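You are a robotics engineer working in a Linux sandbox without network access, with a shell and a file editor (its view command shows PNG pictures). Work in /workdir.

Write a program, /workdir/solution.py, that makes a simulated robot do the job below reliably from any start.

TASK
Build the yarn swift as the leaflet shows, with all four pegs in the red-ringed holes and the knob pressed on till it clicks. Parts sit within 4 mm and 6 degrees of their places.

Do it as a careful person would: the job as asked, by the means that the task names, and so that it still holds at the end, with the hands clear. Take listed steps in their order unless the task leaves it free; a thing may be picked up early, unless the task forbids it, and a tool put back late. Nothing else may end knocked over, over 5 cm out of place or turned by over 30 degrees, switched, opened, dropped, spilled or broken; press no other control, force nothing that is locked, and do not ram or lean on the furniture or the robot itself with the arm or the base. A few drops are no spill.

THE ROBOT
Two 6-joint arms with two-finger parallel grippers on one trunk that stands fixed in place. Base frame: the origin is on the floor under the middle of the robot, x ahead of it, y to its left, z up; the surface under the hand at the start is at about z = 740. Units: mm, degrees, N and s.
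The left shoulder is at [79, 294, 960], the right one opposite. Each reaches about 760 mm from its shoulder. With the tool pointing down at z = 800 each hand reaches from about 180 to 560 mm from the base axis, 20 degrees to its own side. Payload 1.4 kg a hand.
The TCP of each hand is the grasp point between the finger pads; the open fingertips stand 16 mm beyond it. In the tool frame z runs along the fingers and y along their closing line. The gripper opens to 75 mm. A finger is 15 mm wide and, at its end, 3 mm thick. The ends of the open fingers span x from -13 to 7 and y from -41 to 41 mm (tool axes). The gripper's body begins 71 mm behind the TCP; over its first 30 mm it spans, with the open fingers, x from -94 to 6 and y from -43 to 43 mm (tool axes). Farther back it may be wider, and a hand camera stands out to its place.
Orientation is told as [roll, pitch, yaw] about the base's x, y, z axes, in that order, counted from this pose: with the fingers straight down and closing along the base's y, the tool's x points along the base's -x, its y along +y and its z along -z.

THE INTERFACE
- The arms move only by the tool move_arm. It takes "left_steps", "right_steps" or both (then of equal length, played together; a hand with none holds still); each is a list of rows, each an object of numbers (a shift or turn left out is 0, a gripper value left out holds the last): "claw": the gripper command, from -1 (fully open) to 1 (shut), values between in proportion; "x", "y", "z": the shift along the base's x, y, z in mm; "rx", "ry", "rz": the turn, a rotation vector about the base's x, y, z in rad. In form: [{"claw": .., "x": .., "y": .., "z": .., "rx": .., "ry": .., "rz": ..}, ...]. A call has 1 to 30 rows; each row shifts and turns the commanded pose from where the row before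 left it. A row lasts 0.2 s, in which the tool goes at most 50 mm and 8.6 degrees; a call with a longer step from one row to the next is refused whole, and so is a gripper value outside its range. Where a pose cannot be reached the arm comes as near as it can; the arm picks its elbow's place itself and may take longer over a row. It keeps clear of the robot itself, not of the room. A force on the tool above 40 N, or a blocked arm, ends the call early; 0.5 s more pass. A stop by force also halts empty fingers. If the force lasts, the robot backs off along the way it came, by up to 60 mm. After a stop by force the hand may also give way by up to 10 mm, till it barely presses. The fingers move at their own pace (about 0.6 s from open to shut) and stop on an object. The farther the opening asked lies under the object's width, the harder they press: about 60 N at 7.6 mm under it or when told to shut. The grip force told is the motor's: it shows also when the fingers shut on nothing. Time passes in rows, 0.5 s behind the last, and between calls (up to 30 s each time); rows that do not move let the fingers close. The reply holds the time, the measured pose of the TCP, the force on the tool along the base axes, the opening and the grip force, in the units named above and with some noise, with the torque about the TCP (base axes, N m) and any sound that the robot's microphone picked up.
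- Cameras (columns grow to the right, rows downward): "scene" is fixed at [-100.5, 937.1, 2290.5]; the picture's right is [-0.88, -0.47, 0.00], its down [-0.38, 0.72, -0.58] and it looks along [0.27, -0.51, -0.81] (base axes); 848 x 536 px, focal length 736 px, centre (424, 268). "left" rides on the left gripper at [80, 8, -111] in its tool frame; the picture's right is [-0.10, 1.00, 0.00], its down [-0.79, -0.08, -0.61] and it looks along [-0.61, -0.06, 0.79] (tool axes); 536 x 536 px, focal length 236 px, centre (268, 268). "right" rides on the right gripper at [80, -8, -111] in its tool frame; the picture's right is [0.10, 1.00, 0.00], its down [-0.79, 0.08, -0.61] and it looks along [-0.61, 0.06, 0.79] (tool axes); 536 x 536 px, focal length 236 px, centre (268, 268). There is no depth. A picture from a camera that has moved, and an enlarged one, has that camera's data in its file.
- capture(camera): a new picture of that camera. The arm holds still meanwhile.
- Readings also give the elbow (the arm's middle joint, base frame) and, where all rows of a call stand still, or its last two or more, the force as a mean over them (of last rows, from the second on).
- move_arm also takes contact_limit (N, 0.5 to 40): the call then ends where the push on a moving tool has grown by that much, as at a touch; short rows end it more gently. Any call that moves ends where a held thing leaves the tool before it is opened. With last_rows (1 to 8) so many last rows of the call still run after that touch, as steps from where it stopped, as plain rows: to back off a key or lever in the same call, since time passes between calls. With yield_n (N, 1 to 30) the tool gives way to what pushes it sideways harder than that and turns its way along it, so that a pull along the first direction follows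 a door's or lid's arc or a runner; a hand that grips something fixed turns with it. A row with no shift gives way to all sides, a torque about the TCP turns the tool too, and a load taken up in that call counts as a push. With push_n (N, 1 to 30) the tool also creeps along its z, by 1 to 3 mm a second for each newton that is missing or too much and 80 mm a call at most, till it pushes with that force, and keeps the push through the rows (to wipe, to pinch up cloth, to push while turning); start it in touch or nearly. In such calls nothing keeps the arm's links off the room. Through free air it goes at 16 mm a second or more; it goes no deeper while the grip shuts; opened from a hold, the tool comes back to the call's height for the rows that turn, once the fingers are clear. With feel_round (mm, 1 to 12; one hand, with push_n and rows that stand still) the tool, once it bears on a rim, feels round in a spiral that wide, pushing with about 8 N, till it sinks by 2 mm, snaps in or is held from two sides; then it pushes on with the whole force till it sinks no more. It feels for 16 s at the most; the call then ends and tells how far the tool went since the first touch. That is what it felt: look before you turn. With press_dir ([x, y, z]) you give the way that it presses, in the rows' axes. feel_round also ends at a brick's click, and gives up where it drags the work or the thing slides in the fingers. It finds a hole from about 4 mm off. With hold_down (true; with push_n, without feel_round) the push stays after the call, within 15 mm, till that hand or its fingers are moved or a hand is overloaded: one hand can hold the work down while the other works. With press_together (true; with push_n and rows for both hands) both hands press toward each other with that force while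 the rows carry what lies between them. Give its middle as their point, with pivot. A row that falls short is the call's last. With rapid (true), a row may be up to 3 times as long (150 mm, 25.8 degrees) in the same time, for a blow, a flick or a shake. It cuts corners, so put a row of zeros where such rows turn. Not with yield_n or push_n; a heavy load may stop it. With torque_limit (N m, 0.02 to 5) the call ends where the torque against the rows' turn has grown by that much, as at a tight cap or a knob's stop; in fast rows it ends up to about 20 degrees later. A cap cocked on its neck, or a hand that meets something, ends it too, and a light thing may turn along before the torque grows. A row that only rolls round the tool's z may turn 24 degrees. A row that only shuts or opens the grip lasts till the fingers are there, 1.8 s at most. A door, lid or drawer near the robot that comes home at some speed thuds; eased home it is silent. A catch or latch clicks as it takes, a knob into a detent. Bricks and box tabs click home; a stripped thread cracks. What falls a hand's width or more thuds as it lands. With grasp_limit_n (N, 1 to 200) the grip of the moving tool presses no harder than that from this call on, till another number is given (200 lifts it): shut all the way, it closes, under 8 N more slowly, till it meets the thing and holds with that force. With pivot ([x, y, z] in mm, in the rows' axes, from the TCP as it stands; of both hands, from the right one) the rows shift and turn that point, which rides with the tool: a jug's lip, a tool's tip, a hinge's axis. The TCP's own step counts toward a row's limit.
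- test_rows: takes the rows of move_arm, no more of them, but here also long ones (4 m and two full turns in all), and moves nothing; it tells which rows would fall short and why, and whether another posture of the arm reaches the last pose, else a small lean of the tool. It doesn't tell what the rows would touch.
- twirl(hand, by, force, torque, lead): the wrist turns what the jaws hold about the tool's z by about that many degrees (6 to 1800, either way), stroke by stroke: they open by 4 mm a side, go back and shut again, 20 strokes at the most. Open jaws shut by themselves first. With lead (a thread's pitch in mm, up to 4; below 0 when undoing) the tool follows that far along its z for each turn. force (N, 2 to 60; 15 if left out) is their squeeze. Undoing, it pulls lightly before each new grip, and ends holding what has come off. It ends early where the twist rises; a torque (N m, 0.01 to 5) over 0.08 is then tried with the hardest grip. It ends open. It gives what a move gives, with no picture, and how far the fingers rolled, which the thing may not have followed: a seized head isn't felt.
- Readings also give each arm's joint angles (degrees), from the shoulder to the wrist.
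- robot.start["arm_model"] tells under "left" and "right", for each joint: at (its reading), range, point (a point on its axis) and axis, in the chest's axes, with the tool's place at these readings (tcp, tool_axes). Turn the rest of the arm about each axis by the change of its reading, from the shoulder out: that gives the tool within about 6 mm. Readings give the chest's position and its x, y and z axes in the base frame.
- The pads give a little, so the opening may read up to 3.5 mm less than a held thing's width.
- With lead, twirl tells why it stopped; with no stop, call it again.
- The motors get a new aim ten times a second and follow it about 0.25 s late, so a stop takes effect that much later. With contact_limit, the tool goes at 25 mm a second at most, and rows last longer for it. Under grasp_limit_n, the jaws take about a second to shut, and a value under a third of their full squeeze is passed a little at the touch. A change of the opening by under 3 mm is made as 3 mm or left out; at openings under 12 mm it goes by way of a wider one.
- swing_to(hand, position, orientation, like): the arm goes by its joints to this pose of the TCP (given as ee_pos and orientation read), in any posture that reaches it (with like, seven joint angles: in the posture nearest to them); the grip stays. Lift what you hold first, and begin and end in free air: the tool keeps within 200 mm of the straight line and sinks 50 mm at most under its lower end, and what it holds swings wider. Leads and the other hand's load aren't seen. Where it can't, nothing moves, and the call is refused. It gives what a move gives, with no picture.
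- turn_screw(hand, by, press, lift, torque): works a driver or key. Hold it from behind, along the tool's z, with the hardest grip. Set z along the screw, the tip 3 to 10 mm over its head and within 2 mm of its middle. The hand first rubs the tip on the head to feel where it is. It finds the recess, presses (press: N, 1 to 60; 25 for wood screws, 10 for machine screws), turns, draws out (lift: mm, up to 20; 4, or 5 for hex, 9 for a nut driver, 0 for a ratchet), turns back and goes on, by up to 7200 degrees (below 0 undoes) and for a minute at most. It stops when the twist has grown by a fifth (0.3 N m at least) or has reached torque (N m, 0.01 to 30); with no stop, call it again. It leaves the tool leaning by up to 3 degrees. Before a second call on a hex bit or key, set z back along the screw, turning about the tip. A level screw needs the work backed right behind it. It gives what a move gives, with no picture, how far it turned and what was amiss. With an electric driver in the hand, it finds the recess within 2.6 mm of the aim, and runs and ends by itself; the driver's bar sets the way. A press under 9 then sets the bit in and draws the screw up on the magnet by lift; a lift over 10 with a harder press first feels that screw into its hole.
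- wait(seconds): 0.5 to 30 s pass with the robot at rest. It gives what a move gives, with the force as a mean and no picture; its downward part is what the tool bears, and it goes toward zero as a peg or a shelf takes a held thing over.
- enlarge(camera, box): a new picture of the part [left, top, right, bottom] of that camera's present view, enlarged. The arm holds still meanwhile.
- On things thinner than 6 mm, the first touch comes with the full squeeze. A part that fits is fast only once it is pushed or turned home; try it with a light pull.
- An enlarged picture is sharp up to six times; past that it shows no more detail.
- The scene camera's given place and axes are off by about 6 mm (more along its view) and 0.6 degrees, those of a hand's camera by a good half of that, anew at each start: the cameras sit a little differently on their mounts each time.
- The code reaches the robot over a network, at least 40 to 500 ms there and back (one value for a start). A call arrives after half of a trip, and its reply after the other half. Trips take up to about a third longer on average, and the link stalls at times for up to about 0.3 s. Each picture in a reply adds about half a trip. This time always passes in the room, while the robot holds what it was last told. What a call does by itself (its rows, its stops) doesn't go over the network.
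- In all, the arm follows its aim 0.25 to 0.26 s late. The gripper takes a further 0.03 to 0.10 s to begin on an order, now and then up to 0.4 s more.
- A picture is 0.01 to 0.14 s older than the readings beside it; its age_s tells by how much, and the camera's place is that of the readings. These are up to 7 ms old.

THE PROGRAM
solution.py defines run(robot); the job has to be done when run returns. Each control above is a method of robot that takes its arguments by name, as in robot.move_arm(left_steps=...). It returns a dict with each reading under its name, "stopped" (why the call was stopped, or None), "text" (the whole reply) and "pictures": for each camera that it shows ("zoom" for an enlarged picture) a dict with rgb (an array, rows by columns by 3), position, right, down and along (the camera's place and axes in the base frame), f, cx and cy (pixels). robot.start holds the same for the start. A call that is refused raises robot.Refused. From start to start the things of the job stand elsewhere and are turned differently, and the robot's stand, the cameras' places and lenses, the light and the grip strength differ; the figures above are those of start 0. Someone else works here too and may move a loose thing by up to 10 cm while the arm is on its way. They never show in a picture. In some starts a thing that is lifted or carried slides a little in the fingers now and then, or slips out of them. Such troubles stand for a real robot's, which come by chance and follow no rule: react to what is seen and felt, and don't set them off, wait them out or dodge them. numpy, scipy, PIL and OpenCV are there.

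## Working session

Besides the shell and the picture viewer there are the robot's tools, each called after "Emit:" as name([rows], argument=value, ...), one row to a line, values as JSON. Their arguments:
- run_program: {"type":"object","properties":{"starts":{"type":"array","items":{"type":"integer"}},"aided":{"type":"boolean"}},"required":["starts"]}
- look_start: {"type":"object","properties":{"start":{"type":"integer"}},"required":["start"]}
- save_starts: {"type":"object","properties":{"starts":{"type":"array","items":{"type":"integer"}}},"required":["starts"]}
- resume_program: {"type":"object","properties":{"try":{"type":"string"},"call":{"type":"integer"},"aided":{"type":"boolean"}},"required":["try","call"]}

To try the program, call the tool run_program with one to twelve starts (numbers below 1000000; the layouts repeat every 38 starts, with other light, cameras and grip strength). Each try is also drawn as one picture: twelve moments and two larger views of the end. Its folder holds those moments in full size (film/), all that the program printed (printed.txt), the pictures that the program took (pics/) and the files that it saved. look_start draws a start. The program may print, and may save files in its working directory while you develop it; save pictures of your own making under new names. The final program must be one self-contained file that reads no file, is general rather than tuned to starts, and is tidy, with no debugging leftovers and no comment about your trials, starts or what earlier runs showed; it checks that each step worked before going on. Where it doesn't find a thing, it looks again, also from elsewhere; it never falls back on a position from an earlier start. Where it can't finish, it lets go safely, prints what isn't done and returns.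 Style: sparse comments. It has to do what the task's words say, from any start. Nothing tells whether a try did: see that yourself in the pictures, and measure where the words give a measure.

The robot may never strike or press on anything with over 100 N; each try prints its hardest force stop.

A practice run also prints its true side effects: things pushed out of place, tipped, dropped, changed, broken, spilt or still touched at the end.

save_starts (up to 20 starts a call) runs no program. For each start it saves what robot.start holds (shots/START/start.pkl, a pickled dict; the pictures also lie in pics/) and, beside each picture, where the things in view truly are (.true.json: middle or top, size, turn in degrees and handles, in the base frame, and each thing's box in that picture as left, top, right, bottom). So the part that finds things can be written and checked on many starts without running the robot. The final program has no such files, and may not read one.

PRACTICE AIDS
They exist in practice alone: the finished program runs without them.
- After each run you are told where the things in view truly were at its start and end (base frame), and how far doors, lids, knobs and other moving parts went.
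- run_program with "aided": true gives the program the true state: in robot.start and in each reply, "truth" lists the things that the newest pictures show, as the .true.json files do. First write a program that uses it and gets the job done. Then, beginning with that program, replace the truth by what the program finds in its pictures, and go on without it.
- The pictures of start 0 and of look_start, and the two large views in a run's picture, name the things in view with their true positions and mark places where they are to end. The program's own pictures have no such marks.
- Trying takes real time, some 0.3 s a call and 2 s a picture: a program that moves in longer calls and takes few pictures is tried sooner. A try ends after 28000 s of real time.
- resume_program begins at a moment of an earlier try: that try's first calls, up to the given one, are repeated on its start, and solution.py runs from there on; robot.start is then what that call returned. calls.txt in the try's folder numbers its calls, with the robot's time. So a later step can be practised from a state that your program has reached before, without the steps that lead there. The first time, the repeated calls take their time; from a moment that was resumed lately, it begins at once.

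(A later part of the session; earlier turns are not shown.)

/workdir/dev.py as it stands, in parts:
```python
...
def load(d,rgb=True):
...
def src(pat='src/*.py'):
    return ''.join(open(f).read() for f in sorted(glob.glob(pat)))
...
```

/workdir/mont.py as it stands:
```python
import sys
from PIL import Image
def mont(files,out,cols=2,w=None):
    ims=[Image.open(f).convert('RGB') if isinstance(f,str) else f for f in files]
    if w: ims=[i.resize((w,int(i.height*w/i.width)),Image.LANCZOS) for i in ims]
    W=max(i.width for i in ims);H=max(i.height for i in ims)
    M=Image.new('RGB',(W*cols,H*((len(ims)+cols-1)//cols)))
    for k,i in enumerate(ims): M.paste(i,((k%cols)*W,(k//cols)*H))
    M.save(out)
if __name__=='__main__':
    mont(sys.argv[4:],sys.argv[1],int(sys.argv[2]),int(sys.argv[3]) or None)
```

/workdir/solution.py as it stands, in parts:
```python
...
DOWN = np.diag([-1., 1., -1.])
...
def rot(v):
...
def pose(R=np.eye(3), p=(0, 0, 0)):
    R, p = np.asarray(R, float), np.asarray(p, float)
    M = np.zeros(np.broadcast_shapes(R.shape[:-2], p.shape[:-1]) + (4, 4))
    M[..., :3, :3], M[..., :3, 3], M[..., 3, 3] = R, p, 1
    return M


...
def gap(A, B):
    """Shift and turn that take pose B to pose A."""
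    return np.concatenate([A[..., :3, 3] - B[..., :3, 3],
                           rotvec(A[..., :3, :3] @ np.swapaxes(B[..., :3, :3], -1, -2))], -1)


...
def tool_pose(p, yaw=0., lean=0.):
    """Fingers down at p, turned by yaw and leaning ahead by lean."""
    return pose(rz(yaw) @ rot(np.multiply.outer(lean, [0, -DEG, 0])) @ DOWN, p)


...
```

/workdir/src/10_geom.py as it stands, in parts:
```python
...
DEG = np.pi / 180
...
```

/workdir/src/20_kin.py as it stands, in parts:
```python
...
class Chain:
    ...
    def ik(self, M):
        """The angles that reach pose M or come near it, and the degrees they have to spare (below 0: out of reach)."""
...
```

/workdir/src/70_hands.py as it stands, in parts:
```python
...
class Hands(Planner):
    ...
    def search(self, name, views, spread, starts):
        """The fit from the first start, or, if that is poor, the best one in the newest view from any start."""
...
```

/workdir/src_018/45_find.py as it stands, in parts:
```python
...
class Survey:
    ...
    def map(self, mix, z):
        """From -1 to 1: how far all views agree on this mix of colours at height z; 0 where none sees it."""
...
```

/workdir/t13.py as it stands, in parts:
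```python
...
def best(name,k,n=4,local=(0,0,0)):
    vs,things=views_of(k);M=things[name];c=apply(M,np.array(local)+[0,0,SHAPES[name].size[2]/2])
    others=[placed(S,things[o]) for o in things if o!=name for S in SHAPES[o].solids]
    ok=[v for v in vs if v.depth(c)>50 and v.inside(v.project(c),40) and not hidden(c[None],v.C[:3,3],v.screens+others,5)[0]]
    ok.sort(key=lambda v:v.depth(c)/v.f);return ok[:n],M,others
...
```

```bash
cd /workdir && grep -h '!!' runs/021_start23/dbg.txt | cut -c1-260; grep -l "meet the robot" runs/*/dbg.txt; cat dev.py | head -40; cat src/20_kin.py
```

```text
147 !! text=left joints allow a turn about the tool's z of: [50.0, -190.0] | stopped in row 7 (left hand): the held thing left the tool; the commanded pose is now the measured one
205 !! text=left hand out of reach, approached as far as the arm can: row 3 (row 3: the arm would meet the robot's body; short by 6.0 mm and 0.0 degrees) | left joints allow a turn about the tool's z of: [70.0, 0
231 !! text=left hand out of reach, approached as far as the arm can: row 26 (row 26: the arm would meet the robot's body; short by 8.0 mm and 0.0 degrees) | left joints allow a turn about the tool's z of: [20.0,
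257 !! text=left hand out of reach, approached as far as the arm can: row 27 (row 27: the arm would meet the robot's body; short by 11.0 mm and 0.0 degrees) | left joints allow a turn about the tool's z of: [0.0,
283 !! text=left hand out of reach, approached as far as the arm can: row 14 (row 14: the arm would meet the robot's body; short by 15.0 mm and 0.0 degrees) | left joints allow a turn about the tool's z of: [80.0
309 !! text=left hand out of reach, approached as far as the arm can: row 26 (row 26: the arm would meet the robot's body; short by 5.0 mm and 0.0 degrees) | left joints allow a turn about the tool's z of: [20.0,
335 !! text=left hand out of reach, approached as far as the arm can: row 14 (row 14: the arm would meet the robot's body; short by 14.0 mm and 0.0 degrees) | left joints allow a turn about the tool's z of: [70.0
361 !! text=left hand out of reach, approached as far as the arm can: row 15 (row 15: the arm would meet the robot's body; short by 15.0 mm and 0.0 degrees) | left joints allow a turn about the tool's z of: [180.
387 !! text=left hand out of reach, approached as far as the arm can: row 15 (row 15: the arm would meet the robot's body; short by 19.0 mm and 0.0 degrees) | left joints allow a turn about the tool's z of: [80.0
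413 !! text=left hand out of reach, approached as far as the arm can: row 26 (row 26: the arm would meet the robot's body; short by 8.0 mm and 0.0 degrees) | left joints allow a turn about the tool's z of: [10.0,
439 !! text=left hand out of reach, approached as far as the arm can: row 27 (row 27: the arm would meet the robot's body; short by 10.0 mm and 0.0 degrees) | left joints allow a turn about the tool's z of: [10.0
469 !! text=right hand out of reach, approached as far as the arm can: row 3 (row 3: the arm would meet the robot's body; short by 6.0 mm and 0.0 degrees) | right joints allow a turn about the tool's z of: [130.0
runs/021_start23/dbg.txt
import glob,pickle,os,re,json,time,sys
import numpy as np, cv2
from PIL import Image
from mont import mont
np.set_printoptions(precision=2,suppress=True,linewidth=170)
def load(d,rgb=True):
    log,notes=pickle.load(open(d+'/rec.pkl','rb'))
    files=sorted(glob.glob(d+'/pics/*.png'),key=lambda f:int(os.path.basename(f).split('_')[0]))
    files=[f for f in files if not os.path.basename(f).startswith('000_')]
    k=0
    for i,(n,a,r) in enumerate(log):
        for c,p in r.get('pictures',{}).items():
            if i==0: p['file']=f'{d}/pics/000_{c}.png'
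            else: p['file']=files[k];k+=1
    return log,notes
def pic(log,i,c=None):
    ps=log[i][2]['pictures'];p=dict(ps[c] if c else list(ps.values())[0])
    p['rgb']=np.array(Image.open(p['file']).convert('RGB'));return p
def src(pat='src/*.py'):
    return ''.join(open(f).read() for f in sorted(glob.glob(pat)))
def draw(f,k=0,s=2,pad=30,size=None):
    m=f.marks[k];v=m['view'];uv=v.project(m['X']@f.M[:3,:3].T+f.M[:3,3])
    lo=np.maximum(uv.min(0)-pad,0).astype(int);hi=np.minimum(uv.max(0)+pad,v.size).astype(int)
    if size: s=size/(hi-lo).max()
    im=cv2.resize(v.rgb[lo[1]:hi[1],lo[0]:hi[0]],None,fx=s,fy=s,interpolation=cv2.INTER_CUBIC)
    for p,w in zip((uv-lo)*s-.5,m['weight']): cv2.circle(im,tuple(int(x) for x in p*16),16,(0,255,0) if w>.5 else (255,0,255),-1,cv2.LINE_AA,4)
    return Image.fromarray(im)
def show(log,notes,calls,out='pics/a.png',cols=3,size=500,tag=None,crop=False):
    ims=[]
    for c in calls:
        im=pic(log,c)['rgb'];s=size/im.shape[1];lo=np.zeros(2)
        ms=[n['marks'] for n in notes if 'marks' in n and n['marks'][0]==c and (tag is None or tag in n['tag'])]
        if crop and ms:
            uv=ms[0][1];mid=(uv.min(0)+uv.max(0))/2;h=np.ptp(uv,axis=0).max()/2+15;lo=np.maximum(mid-h,0).astype(int);im=im[lo[1]:lo[1]+int(2*h),lo[0]:lo[0]+int(2*h)];s=size/max(im.shape[:2])
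        im=cv2.resize(im,None,fx=s,fy=s,interpolation=cv2.INTER_CUBIC)
        for _,uv,w in ms:
            for p,k in zip((uv-lo)*s-.5,w): cv2.circle(im,tuple(int(x) for x in p*16),14,(0,255,0) if k>.5 else (255,0,255),-1,cv2.LINE_AA,4)
        cv2.putText(im,str(c),(4,18),0,.6,(255,255,0),2);ims.append(Image.fromarray(im))
    mont(ims,out,cols)
def restore(G,d,call,log=None,notes=None):

JOINTS = [0, 1, 3, 4, 5, 6]
LEAST_BEND = 16 * DEG


class Chain:
    """An arm's nominal kinematics in the base frame."""

    def __init__(self, start, hand):
        m = start['arm_model'][hand]
        chest = np.array(start['chest position'])
        self.zero = np.array(m['at'])[JOINTS] * DEG
        self.low, self.high = np.array(m['range'])[JOINTS].T * DEG
        self.point = np.array(m['point'])[JOINTS] + chest
        self.axis = unit(np.array(m['axis'])[JOINTS])
        self.tool = pose(orthonormal(np.array(m['tool_axes']).T), np.array(m['tcp']) + chest)
        M, axes, P = self.frames(np.array([0, 0, 0, 0, np.pi / 2, 0]))
        wrist = P[4] + axes[4] * ((P[5] - P[4]) @ axes[4])
        self.wrist = apply(inv(M), wrist)
        self.links = np.diff([P[0] * [1, 1, 0], P[1], P[2], P[3], wrist], axis=0) @ [1, 0, 1j]
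        self.mirror = -np.sign(self.axis[0, 2])
        self.straight = np.angle(self.links[2] / self.links[1])
        self.least = np.maximum(self.low, np.where(np.arange(6) == 2, self.straight + LEAST_BEND, -9))

    def within(self, q, margin):
        return np.clip(q, self.least + margin * DEG, self.high - margin * DEG)

    def slack(self, q):
        """Degrees that are left before the arm is too nearly stretched, or the wrist too bent, to move smoothly."""
        return np.minimum((q[..., 2] - self.straight) / DEG - 23, (self.high[3] - q[..., 3]) / DEG - 3)

    def frames(self, q):
        R = rot(self.axis * (q - self.zero)[..., None])
        steps = pose(R, self.point - np.einsum('...ij,...j->...i', R, self.point))
        M = steps[..., 0, :, :]
        links = [M]
        for j in range(1, 6):
            M = M @ steps[..., j, :, :]
            links.append(M)
        links = np.stack(links, -3)
        axes = np.einsum('...ij,...j->...i', links[..., :3, :3], self.axis)
        points = np.einsum('...ij,...j->...i', links[..., :3, :3], self.point) + links[..., :3, 3]
        return M @ self.tool, axes, points

    def fk(self, q):
        return self.frames(q)[0]

    def jacobian(self, q):
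        M, axes, points = self.frames(q)
        return M, np.swapaxes(np.concatenate([np.cross(axes, M[..., None, :3, 3] - points), axes], -1), -1, -2)

    def ik(self, M):
        """The angles that reach pose M or come near it, and the degrees they have to spare (below 0: out of reach)."""
        x, z = M[..., :3, 0], M[..., :3, 2]
        W = M[..., :3, :3] @ self.wrist + M[..., :3, 3] - self.point[0] * [1, 1, 0]
        out = unit(W * [1, 1, 0])
        left = np.cross(UP, out)
        roll_axis = unit(np.cross(z, left))
        pitch = np.pi - np.arctan2(roll_axis[..., 2], dot(roll_axis, out))
        shoulder, upper, fore, hand = self.links
        span = dot(W, out) + 1j * W[..., 2] - shoulder - hand * np.exp(-1j * pitch)
        c = (abs(span) ** 2 - abs(upper) ** 2 - abs(fore) ** 2) / (2 * abs(upper * fore))
        elbow = self.straight + np.arccos(np.clip(c, -1, np.cos(LEAST_BEND)))
        lift = np.angle((upper + fore * np.exp(-1j * elbow)) / span)
        q = np.stack([-self.mirror * np.arctan2(out[..., 1], out[..., 0]), lift, elbow, pitch - lift - elbow,
                      np.arccos(np.clip(-self.mirror * dot(z, left), -1, 1)),
                      self.mirror * np.arctan2(dot(x, np.cross(z, roll_axis)), -dot(x, roll_axis))], -1)
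        spare = np.minimum(np.minimum(q - self.low, self.high - q).min(-1) / DEG, (np.cos(LEAST_BEND) - c) * 100)
        return q, spare

    def gravity(self, q):
        M, axes, P = self.frames(q)
        hand = M[..., :3, 3] + M[..., :3, :3] @ np.array([-40., 0, -105])
        masses = ((2, (P[..., 1, :] + P[..., 2, :]) / 2, 1.2), (3, (P[..., 2, :] + P[..., 3, :]) / 2, 1.),
                  (4, (P[..., 3, :] + P[..., 4, :]) / 2, .45), (5, P[..., 5, :], .4), (6, hand, .8))
        torque = np.zeros(q.shape)
        for n, x, kg in masses:
            torque[..., :n] -= (axes * np.cross(x[..., None, :] - P, UP)).sum(-1)[..., :n] * kg * 9.81e-3
        return torque


def nominal_mount(hand):
    s = 1 if hand == 'left' else -1
    axes = [[-.0978 * s, .9952, 0], [-.7869, -.0774 * s, -.6123], [-.6093, -.0599 * s, .7906]]
    return pose(orthonormal(np.array(axes).T), (80, 8 * s, -111))


class Calibration:
    """Learns from the hand cameras where the board lies and how the links differ from the motors' readings."""
    # per arm: joint offsets, camera turn and shift, flex under weight, play by direction, play by weight, arm's shift
    MEAN = np.r_[np.zeros(12), 0, .05, .04, .3, .1, 0, -.13, -.05, -.02, -.02, -.07, -.03, 0, 0, 0, .14, .16, 0, 2, 0, 0]
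    SPREAD = np.r_[.5, .5, .5, 4, 2, 3, [.3] * 3, 3, 3, 5, .01, .02, .05, .15, .4, .01, [.04] * 6,
                   .01, .05, .05, .1, .15, .05, 2.5, 1.5, 1.5]
    MIDWAY = np.array([0, 35, 85, 60, 90, 0]) * DEG

    def __init__(self, chains, board):
        self.chains, self.guess = chains, board
        self.mean = np.r_[np.zeros(6), self.MEAN, self.MEAN]
        self.spread = np.r_[40, 40, 3, .15, .15, 2, self.SPREAD, self.SPREAD]
        self.x = self.mean.copy()
        self.views = {h: [] for h in HANDS}
        self.midway = {h: (chains[h].gravity(self.MIDWAY), chains[h].jacobian(self.MIDWAY)[1][:3]) for h in HANDS}

    def own(self, hand):
        return 6 + len(self.MEAN) * HANDS.index(hand) + np.arange(len(self.MEAN))

    def board(self, x=None):
        x = self.x if x is None else x
        return self.guess @ pose(rot(x[..., 3:6] * DEG), x[..., :3])

    def bend(self, hand, torque, way, x=None):
        a = (self.x if x is None else x)[..., self.own(hand)]
        return (a[..., :6] + a[..., 12:18] * torque + a[..., 18:24] * way + a[..., 24:30] * np.tanh(torque / .1)) * DEG

    def shift(self, hand, x=None):
        """The readings are offset so that, however the links are bent, the fingertips are about right in mid-reach."""
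        torque, J = self.midway[hand]
        return (self.x if x is None else x)[..., self.own(hand)[30:]] - self.bend(hand, torque, 0, x) @ J.T

    def mount(self, hand, x=None):
        a = (self.x if x is None else x)[..., self.own(hand)]
        return nominal_mount(hand) @ pose(rot(a[..., 6:9] * DEG), a[..., 9:12])

    def camera(self, hand, q, way, torque=None, x=None):
        chain = self.chains[hand]
        torque = chain.gravity(q) if torque is None else torque
        M = shifted(chain.fk(q + self.bend(hand, torque, way, x)), self.shift(hand, x))
        return inv(self.board(x)) @ M @ self.mount(hand, x)

    def links(self, hand, camera, shift=0):
        """The true angles between the links for this pose of the camera, and the degrees they have to spare."""
        return self.chains[hand].ik(shifted(self.board() @ camera @ inv(self.mount(hand)), -shift))

    def motors(self, hand, camera, way):
        chain = self.chains[hand]
        link, spare = self.links(hand, camera, self.shift(hand))
        q = link - self.bend(hand, chain.gravity(link), way)
        return q, np.minimum(spare, np.minimum(q - chain.low, chain.high - q).min(-1) / DEG)

    def recentre(self, hand, middle):
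        """Takes this point of the grid, as the hand has seen it so far, for the origin."""
        self.views[hand] = [(q, way, torque, shifted(C, -middle), L) for q, way, torque, C, L in self.views[hand]]
        if not all(self.views.values()):
            self.guess, self.x[:6] = self.board() @ flat(*middle), 0
        self.solve(8)

    def learn(self, hand, q, way, C, info):
        noise = inv(info) + np.diag(np.r_[.4, .4, .3, [.08 * DEG] * 3] ** 2)
        views = self.views[hand]
        views[:] = [v for v in views if np.abs(v[0] - q).max() > 2 * DEG][-45:]
        views.append((q, way.copy(), self.chains[hand].gravity(q), C, np.linalg.cholesky(inv(noise)).T))
        self.solve(3 if len(views) < 6 else 1)

    def solve(self, rounds):
        for _ in range(rounds):
            H = np.diag(self.spread ** -2.)
            g = (self.mean - self.x) / self.spread ** 2
            for h in HANDS:
                if not self.views[h]:
                    continue
                qs, ways, torques, Cs, Ls = map(np.array, zip(*self.views[h]))
                free = np.r_[np.arange(6), self.own(h)]
                xs = np.vstack([self.x, self.x + 1e-3 * np.eye(len(self.x))[free]])[:, None]
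                E = self.camera(h, qs, ways, torques, xs)
                r = np.einsum('nij,knj->kni', Ls, gap(E.reshape(-1, 4, 4), np.tile(Cs, (len(E), 1, 1))).reshape(len(E), -1, 6))
                w = 1 / np.sqrt(1 + (r[0] ** 2).sum(1, keepdims=True) / 40) if len(qs) > 5 else 1
                J = ((r[1:] - r[0]) * w).reshape(len(free), -1) / 1e-3
                H[np.ix_(free, free)] += J @ J.T
                g[free] -= J @ (r[0] * w).ravel()
            self.x = self.x + np.linalg.solve(H, g)
```

```bash
cd /workdir && sed -n 40,70p dev.py; cat t54.py; cat dev_rec.py | head -50; cat ex8.py
```

```text
def restore(G,d,call,log=None,notes=None):
    """job as at the last note before this call, arms read at the call"""
    if log is None: log,notes=load('runs/'+d)
    class R: pass
    r=R();r.start=log[0][2];j=G['Builder'](r);n=[n for n in notes if n['call']<call and 'state' in n][-1]
    j.things=dict(n['things']);j.done,j.rig.cal.guess,j.rig.cal.x,arms=n['state']
    for h,a in j.rig.arms.items():
        a.q,a.aim,e,a.eye,a.holds,a.grip=arms[h][:6];a.bias,a.stick=e[:6],e[6:]
        for i in range(max(n['call']-8,0),call+1):
            if h+'_ee_pos' in log[i][2]: a.read(log[i][2])
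    return j
def survey(G,d):
    """survey views (recentred by truth), true things, and the shift used"""
    log,notes=load('runs/'+d);views=[]
    k=[i for i,n in enumerate(notes) if n['tag']=='truth'][0]
    a,b=notes[k-1]['state'],notes[k]['state']
    B0=a[1]@G['pose'](G['rot'](a[2][3:6]*np.pi/180),a[2][:3]);mid=(np.linalg.inv(B0)@b[1])[:3,3]
    fin=[n for n in notes if n['tag']=='fingers']
    j=restore(G,d,notes[k]['call']+1,log,notes)
    for n in notes[:k]:
        if n['tag']=='survey' and n['view'][2] is not None:
            c,C,info,_=n['view'];p=pic(log,c);h=list(log[c][2]['pictures'])[0]
            v=G['View'](p,G['shifted'](C,-mid),h);v.info=info;arm=j.rig.arms[h];arm.opening=75;v.screens=arm.screens(v.C);views.append(v)
    j.things=dict(notes[k]['things'])
    return j,views,mid
from dev import *
G={};exec(src(),G);DEG=G['DEG']
from scipy.spatial.transform import Rotation as Ro
log,notes=load('runs/'+sys.argv[1]);h=sys.argv[2];lo,hi=map(int,sys.argv[3:5])
ch=G['Chain'](log[0][2],h);r=log[0][2]
P=lambda p,o:G['pose'](Ro.from_euler('xyz',o,degrees=True).as_matrix()@G['DOWN'],p)
C=P(r[h+'_ee_pos'],r[h+'_orientation'])
for i,(nm,a,r) in enumerate(log[:hi+1]):
    if nm=='swing_to' and a['hand']==h: C=P(a['position'],a['orientation'])
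    if h+'_steps' in a:
        Cs=[C]
        for x in a[h+'_steps']:
            C=G['nudged'](C,np.array([x.get(k,0) for k in ('x','y','z','rx','ry','rz')]));Cs.append(C)
        k=int(re.search(r'row (\d+)',r['stopped'])[1]) if r['stopped'] else len(Cs)-1
        f=lambda M:(M[:3,3].round(),(ch.ik(M)[0]/DEG)[:4].round())
        if i>=lo: print(i,k,'/',len(Cs)-1,*f(Cs[k]),'| end',np.array(r[h+'_ee_pos']).round(),np.array(r[h+'_joint angles'])[[0,1,3,4,5,6]].round(),np.round(r[h+'_contact_force']),np.round(r[h+'_wrist_torque'],1),(r['stopped'] or '')[30:55])
        if r['stopped']: C=P(r[h+'_ee_pos'],r[h+'_orientation'])

import pickle, copy, traceback, time
REC=None
class Recorder:
    def __init__(s, robot):
        global REC; REC=s
        s.robot=robot; s.start=robot.start; s.Refused=robot.Refused; s.log=[]; s.notes=[]; s.job=None; s.lines=[]
        s.log.append(('start',{},s.strip(robot.start)))
    def strip(s,r):
        r=dict(r)
        if len(s.log)>1 and not r.get('pictures'): r.pop('truth',None)
        r['pictures']={c:{k:v for k,v in p.items() if k!='rgb'} for c,p in r.get('pictures',{}).items()}
        return r
    def __getattr__(s,name):
        def f(**k):
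            t=time.time();r=getattr(s.robot,name)(**k); s.log.append((name,k,dict(s.strip(r),wall=(t,time.time(),time.process_time()))))
            for p in r.get('pictures',{}).values(): p['call']=len(s.log)-1
            if r['stopped'] or 'heard' in r['text'] or 'out of reach' in r['text']: dbg('!!',None,text=" | ".join(l for l in r["text"].splitlines() if not l.startswith(("left_","right_","time","chest")))[:200])
            return r
        return f
    def save(s):
        pickle.dump((s.log,s.notes),open('rec.pkl','wb'));open('dbg.txt','w').write('\n'.join(s.lines)+'\n')
def dbg(tag,view=None,found=None,**k):
    if REC is None: return
    def f(v):
        if isinstance(v,list) and v and isinstance(v[0],str): return str(v)
        if isinstance(v,(np.ndarray,list)): return '['+' '.join('%.2f'%x for x in np.ravel(v))+']'
        return '%.2f'%v if isinstance(v,(float,np.floating)) else str(v)
    n=dict(tag=tag,call=len(REC.log)-1,k=k)
    s='%d %s'%(n['call'],tag)
    n['time']=REC.log[-1][2].get('time')
    if view is not None: n['view']=(view.picture.get('call'),view.C.copy(),view.info,view.screens);s+=' v%s%s'%(view.picture.get('call'),'' if view.info is not None else '(noloc)')
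    if found is not None:
        n['M']=found.M;s+=' sup %.2f/%d'%(found.support,found.count)
        if found.marks: m=found.marks[-1];n['marks']=(m['view'].picture.get('call'),m['view'].project(apply(found.M,m['X'])).astype('f4'),m['weight'].astype('f2'))
    if REC.job is not None:
        j=REC.job;n['things']=dict(j.things);n['state']=(list(j.done),j.rig.cal.guess.copy(),j.rig.cal.x.copy(),{h:(a.q.copy(),a.aim.copy(),np.r_[a.bias,a.stick],a.eye,a.holds,a.grip) for h,a in j.rig.arms.items()})
    REC.notes.append(n);REC.lines.append(s+' '+' '.join(a+'='+f(v) for a,v in k.items()))
NAMES={'lower swift foot':'lower foot','upper swift foot':'upper foot','swift spindle':'spindle','swift riser':'riser','bearing ring':'ring','lower swift arm':'lower arm','upper swift arm':'upper arm','swift knob':'knob','peg block':'block'}
def from_truth(job,tr):
    b=[t for t in tr if 'board' in t['name']][0];Bt=flat(*b['centre'][:2],746,b['yaw']+90)
    mid=np.round(apply(inv(job.rig.cal.board()),Bt[:3,3])/50)*[50,50,0];things={};pegs=list(PEGS)
    for t in tr:
        n=pegs.pop(0) if t['name']=='swift peg' else NAMES.get(t['name'])
        if n: things[n]=inv(Bt)@flat(*t['centre'][:2],t['centre'][2]-t['size'][2]/2,t['yaw'])
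    return mid,things


def run(robot):
    robot = Recorder(robot)
    job = robot.job = Builder(robot)
    try:
        if job.build():
            print('The swift is built.')
        else:
            job.give_up()
    except Exception:
        print(traceback.format_exc()[-900:])
    finally:
        print('calls', len(robot.log), 'time', robot.log[-1][2].get('time'), 'cpu %.0f' % time.process_time())
        robot.save()
```

```bash
cd /workdir && cat > t71.py <<'E'
from dev import *
G={};exec(src(),G);DEG=G['DEG']
from scipy.spatial.transform import Rotation as Ro
log,notes=load('runs/'+sys.argv[1])
P=lambda p,o:G['pose'](Ro.from_euler('xyz',o,degrees=True).as_matrix()@G['DOWN'],p)
for h in ('left','right'):
  ch=G['Chain'](log[0][2],h);r=log[0][2]
  C=P(r[h+'_ee_pos'],r[h+'_orientation'])
  for i,(nm,a,r) in enumerate(log):
    if nm=='swing_to' and a['hand']==h: C=P(a['position'],a['orientation'])
    if h+'_steps' in a:
        Cs=[C]
        for x in a[h+'_steps']:
            C=G['nudged'](C,np.array([x.get(k,0) for k in ('x','y','z','rx','ry','rz')]));Cs.append(C)
        if 'out of reach' in r['text']:
            t=[l for l in r['text'].splitlines() if 'out of reach' in l][0]
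            k=int(re.search(r'row (\d+)',t)[1]);M=Cs[k]
            print(i,h,k,'/',len(Cs)-1,M[:3,3].round(),(ch.ik(M)[0]/DEG).round(),'cam',G['apply'](M,np.array([88,0,-121])).round(),'motor',G['apply'](M,np.array([-44,0,-175])).round(),'end',np.round(r[h+'_ee_pos']),Cs[-1][:3,3].round())
            if len(sys.argv)>2: print(t)
        if r['stopped']: C=P(r[h+'_ee_pos'],r[h+'_orientation'])
E
python t71.py 021_start23; python t71.py 021_start23 1 | sed -n '2p;4p'
```

```text
205 left 3 / 4 [208. 338. 798.] [-16.  -5. 154.  33. 103.  75.] cam [220. 227. 897.] motor [226. 344. 977.] end [206. 334. 808.] [208. 338. 798.]
231 left 26 / 29 [200. 263. 833.] [ 12. -13. 150.  47.  73. -78.] cam [214. 380. 926.] motor [ 224.  267. 1012.] end [200. 266. 847.] [198. 263. 798.]
257 left 27 / 29 [204. 352. 814.] [ -3.  -8. 153.  41.  90. -94.] cam [219. 441. 933.] motor [224. 310. 988.] end [204. 350. 829.] [203. 352. 797.]
283 left 14 / 16 [203. 249. 816.] [  0.  -8. 154.  41.  88.  90.] cam [218. 166. 940.] motor [224. 300. 988.] end [203. 249. 835.] [202. 249. 799.]
309 left 26 / 29 [202. 268. 834.] [ -1. -11. 150.  50.  64. -92.] cam [213. 401. 902.] motor [ 225.  307. 1009.] end [199. 272. 842.] [200. 268. 799.]
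335 left 14 / 16 [207. 332. 814.] [ -2.  -9. 153.  41. 113.  87.] cam [215. 203. 890.] motor [225. 303. 992.] end [206. 330. 831.] [207. 332. 798.]
361 left 15 / 17 [203. 247. 815.] [ 13.  -7. 152.  44.  98. 103.] cam [215. 140. 918.] motor [223. 260. 993.] end [204. 246. 833.] [203. 247. 798.]
387 left 15 / 17 [206. 327. 812.] [ 11.  -4. 153.  44. 123. 102.] cam [209. 186. 862.] motor [221. 264. 981.] end [205. 325. 836.] [205. 327. 795.]
413 left 26 / 29 [201. 258. 835.] [  -9.   -7.  150.   52.   54. -102.] cam [209. 402. 875.] motor [224. 332. 998.] end [199. 262. 846.] [200. 258. 800.]
439 left 27 / 29 [205. 352. 814.] [ -16.   -5.  150.   46.   79. -108.] cam [219. 466. 910.] motor [227. 351. 993.] end [204. 355. 828.] [205. 352. 797.]
469 right 3 / 5 [202. 221. 779.] [ 70.  65.  52.  44.  73. -10.] cam [210.  93. 856.] motor [241. 193. 953.] end [206. 226. 798.] [202. 220. 776.]
left hand out of reach, approached as far as the arm can: row 3 (row 3: the arm would meet the robot's body; short by 6.0 mm and 0.0 degrees)
left hand out of reach, approached as far as the arm can: row 26 (row 26: the arm would meet the robot's body; short by 8.0 mm and 0.0 degrees)
```

View /workdir/runs/021_start23/pics/000_scene.png

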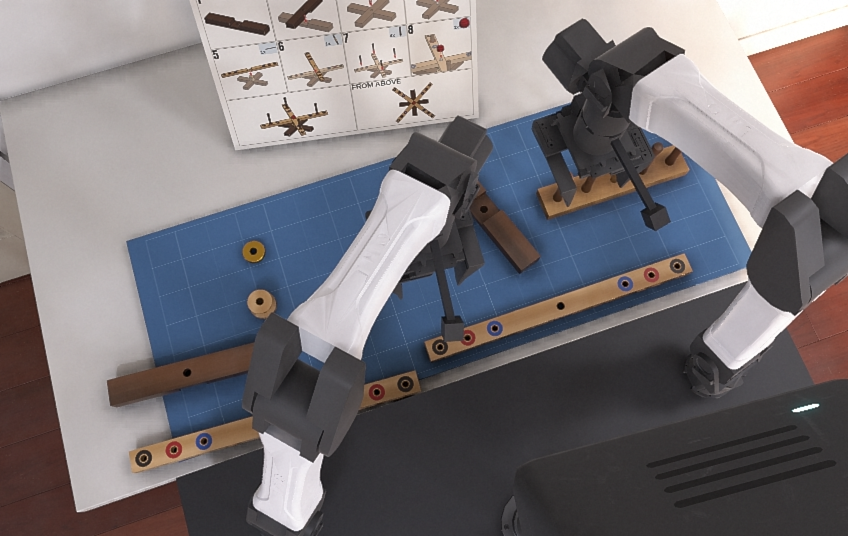

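```bash
cd /workdir && ls -d runs/*start23 runs/*start61 2>/dev/null; cat > t72.py <<'E'
from dev import *
G={};exec(src(),G);DEG=G['DEG']
from scipy.spatial.transform import Rotation as Ro
P=lambda p,o:G['pose'](Ro.from_euler('xyz',o,degrees=True).as_matrix()@G['DOWN'],p)
plat=[G['prism'](np.eye(4),(-100,-420,795),(160,420,855))]
for d in sorted(glob.glob('runs/01[5678]_*')+glob.glob('runs/021_*')):
  log,notes=pickle.load(open(d+'/rec.pkl','rb'));best=(99,)
  for i,(nm,a,r) in enumerate(log):
    for h in ('left','right'):
      if h+'_steps' in a and 'out of reach' not in r['text']:
        M=P(r[h+'_ee_pos'],r[h+'_orientation']);c=G['clearance'](M[None],G['hand_balls'](r[h+'_opening']),plat)[0]
        if c<best[0]: best=(c.round(),i,h,M[:3,3].round(),np.round(r[h+'_orientation']),r[h+'_opening'])
  if best[0]<50: print(d[5:],*best)
E
python t72.py; python - <<'E'
import json
t=json.load(open('/workdir/shots/23/pics/000_scene.true.json'))
t=t if isinstance(t,list) else t.get('things',t)
for x in t: print(x['name'],x.get('centre'),x.get('yaw'))
E
```

```text
runs/016_start23
runs/017_start23
runs/021_start23
015_start0 9.0 28 left [286. 316. 762.] [  7.  -6. -17.] 49.0
016_start1 8.0 197 left [242. 248. 763.] [-2.  2.  2.] 33.2
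016_start2 34.0 325 right [ 244. -243.  764.] [ 0. -2. 89.] 31.6
016_start23 14.0 505 left [208. 338. 768.] [15.  0. 90.] 51.9
016_start5 41.0 425 left [351. 304. 760.] [  2. -21.  -2.] 42.5
017_start11 36.0 209 left [252. 184. 766.] [  4. -22. -94.] 31.7
017_start23 17.0 251 left [210. 338. 799.] [15.  0. 90.] 51.9
018_start10 33.0 206 right [ 251. -220.  764.] [-0.  0. 95.] 46.0
018_start12 38.0 191 left [248. 371. 800.] [ -1. -14.  89.] 46.9
018_start15 33.0 205 left [246. 129. 767.] [  1. -13. -92.] 46.4
021_start23 5.0 207 left [210. 335. 807.] [  6. -11.  89.] 59.8
021_start24 37.0 177 left [250. 123. 768.] [  1. -13. -87.] 45.8
021_start25 22.0 141 right [330. -72. 758.] [ -3. -20.   2.] 49.8
021_start9 32.0 92 left [331. -51. 773.] [  2. -22.  24.] 39.5
lower swift foot [424.0, -111.0, 758.0] 18.0
upper swift foot [317.0, 409.0, 758.0] -94.0
swift spindle [401.0, -330.0, 795.0] -90.0
swift riser [387.0, 275.0, 761.0] -171.0
bearing ring [478.0, 266.0, 750.0] 151.0
lower swift arm [205.0, 301.0, 755.0] -93.0
upper swift arm [231.0, -167.0, 755.0] 90.0
swift peg [401.0, -230.0, 805.0] -90.0
swift peg [401.0, -280.0, 805.0] -90.0
swift peg [401.0, -380.0, 805.0] -90.0
swift peg [401.0, -430.0, 805.0] -90.0
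swift knob [274.0, 185.0, 757.0] 150.0
peg block [401.0, -330.0, 756.0] -90.0
blue project board [381.0, -20.0, 743.0] -90.0
```

```bash
cd /workdir && cp solution.py /tmp/sol_021.py && cat > ex9.py <<'E'


def run(robot):
    import re
    out = []
    h = 'left'
    r = robot.start
    P = lambda p, o: pose(Rotation.from_euler('xyz', o, degrees=True).as_matrix() @ DOWN, p)
    C = P(r[h + '_ee_pos'], r[h + '_orientation'])
    row = lambda A, B: dict(zip(('x', 'y', 'z', 'rx', 'ry', 'rz'), gap(B, A).tolist()))
    rnd = np.random.default_rng(0)
    for claw in (-1, -.25):
        for k in range(130):
            yaw = rnd.choice([90, -90, 90, -90, 60, -60, 30, -30, 0, 120, -120])
            lean = rnd.choice([0, 0, 12, 24, -12])
            roll = rnd.choice([0, 0, 9, -9, 17, -17])
            z = rnd.choice([762, 762, 780, 800, 830, 860, 890])
            y = rnd.choice([150, 300, 300])
            R = rot([0, roll * DEG, 0]) @ tool_pose((0, 0, 0), yaw, lean)[:3, :3]
            A, B = pose(R, (340, y, z)), pose(R, (140, y, z))
            A0 = pose(R, (340, y, 950))
            try:
                t = robot.test_rows(left_steps=[row(C, A0), row(A0, A), row(A, B)])['text']
            except robot.Refused as e:
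                t = 'REFUSED ' + str(e)
            out.append((claw, yaw, lean, roll, y, z, R, t))
            if k < 3:
                print(t[:400])
        robot.move_arm(left_steps=[dict(claw=-.25)] * 3)
    pickle.dump(out, open('map.pkl', 'wb'))
E
cat build.sh; ./build.sh ex9.py
```

```text
#!/bin/bash
# build.sh [experiment file]
cd /workdir
if [ -n "$1" ]; then cat src/[0-8]*.py dev_rec.py $1 > solution.py; else cat src/*.py > solution.py; fi
python -c "import ast;ast.parse(open('solution.py').read())" && wc -l solution.py
2141 solution.py
```

Emit:
run_program(starts=[23])

```text
start 23: the program ran to its end; ended at 78 s after 262 calls; force stops 0; side effects: none; picture: runs/022_start23/film.png
truly, at the start (base frame, mm): lower swift foot middle [424.0, -111.0, 758.0], turned 18.0 degrees; upper swift foot middle [317.0, 409.0, 758.0], turned -94.0 degrees; swift spindle middle [401.0, -330.0, 795.0], turned -90.0 degrees; swift riser middle [387.0, 275.0, 761.0], turned -171.0 degrees; bearing ring middle [478.0, 266.0, 750.0], turned 151.0 degrees; lower swift arm middle [205.0, 301.0, 755.0], turned -93.0 degrees; upper swift arm middle [231.0, -167.0, 755.0], turned 90.0 degrees; swift peg middle [401.0, -230.0, 805.0], turned -90.0 degrees; swift peg middle [401.0, -280.0, 805.0], turned -90.0 degrees; swift peg middle [401.0, -380.0, 805.0], turned -90.0 degrees; swift peg middle [401.0, -430.0, 805.0], turned -90.0 degrees; swift knob middle [274.0, 185.0, 757.0], turned 150.0 degrees; peg block middle [401.0, -330.0, 756.0], turned -90.0 degrees; blue project board middle [381.0, -20.0, 743.0], turned -90.0 degrees
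truly, at the end (base frame, mm): lower swift foot middle [424.0, -111.0, 758.0], turned 18.0 degrees; upper swift foot middle [317.0, 409.0, 758.0], turned -94.0 degrees; swift spindle middle [401.0, -330.0, 795.0], turned -90.0 degrees; swift riser middle [387.0, 275.0, 761.0], turned -171.0 degrees; bearing ring middle [478.0, 266.0, 750.0], turned 151.0 degrees; lower swift arm middle [205.0, 301.0, 755.0], turned -93.0 degrees; upper swift arm middle [231.0, -167.0, 755.0], turned 90.0 degrees; swift peg middle [401.0, -230.0, 805.0], turned -90.0 degrees; swift peg middle [401.0, -280.0, 805.0], turned -90.0 degrees; swift peg middle [401.0, -380.0, 805.0], turned -90.0 degrees; swift peg middle [401.0, -430.0, 805.0], turned -90.0 degrees; swift knob middle [274.0, 185.0, 757.0], turned 150.0 degrees; peg block middle [401.0, -330.0, 756.0], turned -90.0 degrees; blue project board middle [381.0, -20.0, 743.0], turned -90.0 degrees
left hand would fall short: row 1, 2, 3 (row 1: joint 6 at its end (1 is at the shoulder); short by 46.0 mm and 42.0 degrees; no clear posture reaches the last pose from here)
left hand would fall short: row 3 (row 3: the arm would meet the robot's body; short by 90.0 mm and 0.0 degrees; no clear posture reaches the last pose from here)
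left hand would fall short: row 3 (row 3: the arm would meet the robot's body; short by 55.0 mm and 0.0 degrees; no clear posture reaches the last pose from here)
left hand would fall short: row 3 (row 3: the arm would meet the robot's body; short by 85.0 mm and 0.0 degrees; no clear posture reaches the last pose from here)
left hand would fall short: row 3 (row 3: the arm would meet the robot's body; short by 45.0 mm and 0.0 degrees; no clear posture reaches the last pose from here)
left hand would fall short: row 3 (row 3: the arm would meet the robot's body; short by 39.0 mm and 0.0 degrees; no clear posture reaches the last pose from here)
```

```bash
cd /workdir && cat > t73.py <<'E'
from dev import *
G={};exec(src(),G);DEG=G['DEG']
out=pickle.load(open('runs/022_start23/map.pkl','rb'))
plat=[G['prism'](np.eye(4),(-100,-420,795),(160,420,855))]
rows=[]
for claw,yaw,lean,roll,y,z,R,t in out:
    m=re.search(r"short: row 3 \(row 3: the arm would meet the robot's body; short by ([\d.]+) mm and 0.0",t)
    if not m: continue
    x=140+float(m[1]);M=G['pose'](R,(x,y,z));op=37.5*(1-claw)
    B=G['hand_balls'](op)
    cs=np.array([G['clearance'](M[None],B[i:i+1],plat)[0] for i in range(len(B))])
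    rows.append((claw,yaw,lean,roll,y,z,x,cs.min(),cs[:34].min(),cs[34:].min()))
rows=np.array(rows);print(len(rows))
rows=rows[np.lexsort((rows[:,3],rows[:,2],rows[:,5],np.abs(rows[:,1]),rows[:,0]))]
for r in rows[(np.abs(rows[:,1])==90)]: print(*r.round().astype(int))
print()
for c in (-1,-.25):
  for yaw in (0,30,60,90,120):
    k=(rows[:,0]==c)&(np.abs(rows[:,1])==yaw);print(c,yaw,k.sum(),np.percentile(rows[k,7],[0,25,50,75,100]).round() if k.any() else '')
E
python t73.py | paste -sd'|' | cut -c1-4000
```

```text
210|-1 90 -12 -17 300 762 246 8 8 12|-1 -90 -12 0 300 762 230 8 8 19|-1 -90 -12 9 150 762 224 10 10 24|-1 -90 -12 17 300 762 216 11 11 27|-1 90 0 -17 300 762 248 10 10 13|-1 90 0 -17 300 762 248 10 10 13|-1 -90 0 -17 300 762 248 10 10 13|-1 90 0 0 300 762 230 8 8 19|-1 -90 0 0 300 762 230 8 8 19|-1 90 0 0 300 762 230 8 8 19|-1 -90 0 17 300 762 210 7 7 26|-1 -90 12 -17 150 762 253 12 12 13|-1 90 12 0 300 762 230 8 8 19|-1 90 12 0 300 762 230 8 8 19|-1 90 12 9 300 762 219 7 7 22|-1 90 24 -9 300 762 242 9 9 16|-1 90 -12 17 300 780 216 11 11 27|-1 -90 0 -17 150 780 248 10 10 13|-1 90 0 -9 300 780 239 7 7 15|-1 -90 0 0 150 780 230 8 8 21|-1 -90 0 17 300 780 210 7 7 29|-1 -90 0 17 150 780 210 7 7 29|-1 -90 0 17 300 780 210 7 7 29|-1 -90 24 -17 150 780 255 11 11 18|-1 -90 12 0 300 800 230 9 9 31|-1 90 12 9 300 800 219 9 9 35|-1 -90 24 0 300 800 230 8 8 28|-1 90 -12 0 300 830 223 10 10 35|-1 90 0 17 300 830 211 7 7 60|-1 90 12 -17 300 830 238 10 10 34|-1 90 -12 0 150 860 209 6 6 56|-1 -90 12 17 300 860 209 6 6 60|-1 -90 -12 0 300 890 191 19 19 60|-1 90 12 0 300 890 195 19 19 60|0 -90 -12 -9 300 762 224 0 7 0|0 90 0 -9 300 762 225 1 7 1|0 -90 0 -9 150 762 225 1 7 1|0 90 0 -9 300 762 225 1 7 1|0 -90 0 17 150 762 198 9 9 14|0 -90 12 -17 150 762 238 -2 10 -2|0 -90 12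 9 300 762 207 9 9 10|0 -90 24 -9 300 762 230 4 11 4|0 -90 24 0 150 762 216 5 8 5|0 -90 24 0 300 762 216 5 8 5|0 90 24 0 300 762 215 4 7 4|0 90 -12 0 300 780 215 4 7 4|0 90 -12 17 150 780 202 11 11 13|0 -90 0 -9 300 780 225 2 7 2|0 90 12 17 300 780 198 9 9 18|0 90 -12 -17 300 800 233 3 9 3|0 -90 0 -17 150 800 235 8 10 8|0 -90 12 0 300 800 215 8 8 20|0 90 24 -9 300 800 224 7 7 10|0 90 24 0 300 800 215 7 7 17|0 -90 24 0 300 800 215 7 7 17|0 90 -12 0 300 830 209 10 10 28|0 -90 0 9 300 830 198 5 5 49|0 -90 12 0 300 830 204 7 7 43|0 -90 12 9 300 830 200 7 7 50|0 90 12 17 300 830 198 8 8 55|0 -90 24 -9 300 830 214 8 8 33|0 -90 0 -9 300 860 195 6 6 60|0 -90 0 0 300 860 195 6 6 60|0 -90 12 0 150 860 195 6 6 60|0 -90 24 -9 300 860 195 5 5 59|0 -90 -12 -17 300 890 186 14 14 60|0 90 -12 9 300 890 169 23 23 60|0 90 12 -9 300 890 193 18 18 60||-1 0 13 [-8. -7.  5. 22. 60.]|-1 30 16 [-9. -1.  7. 12. 34.]|-1 60 19 [-13.   6.   7.   9.  29.]|-1 90 34 [ 6.  7.  8. 10. 19.]|-1 120 19 [ 4.  8. 10. 14. 29.]|-0.25 0 15 [-8.  5. 17. 45. 60.]|-0.25 30 20 [ 6.  6. 11. 24. 39.]|-0.25 60 21 [-13.   3.   5.   6.  10.]|-0.25 90 34 [-2.  4.  6.  8. 23.]|-0.25 120 19 [ 1.  6. 10. 14. 23.]
```

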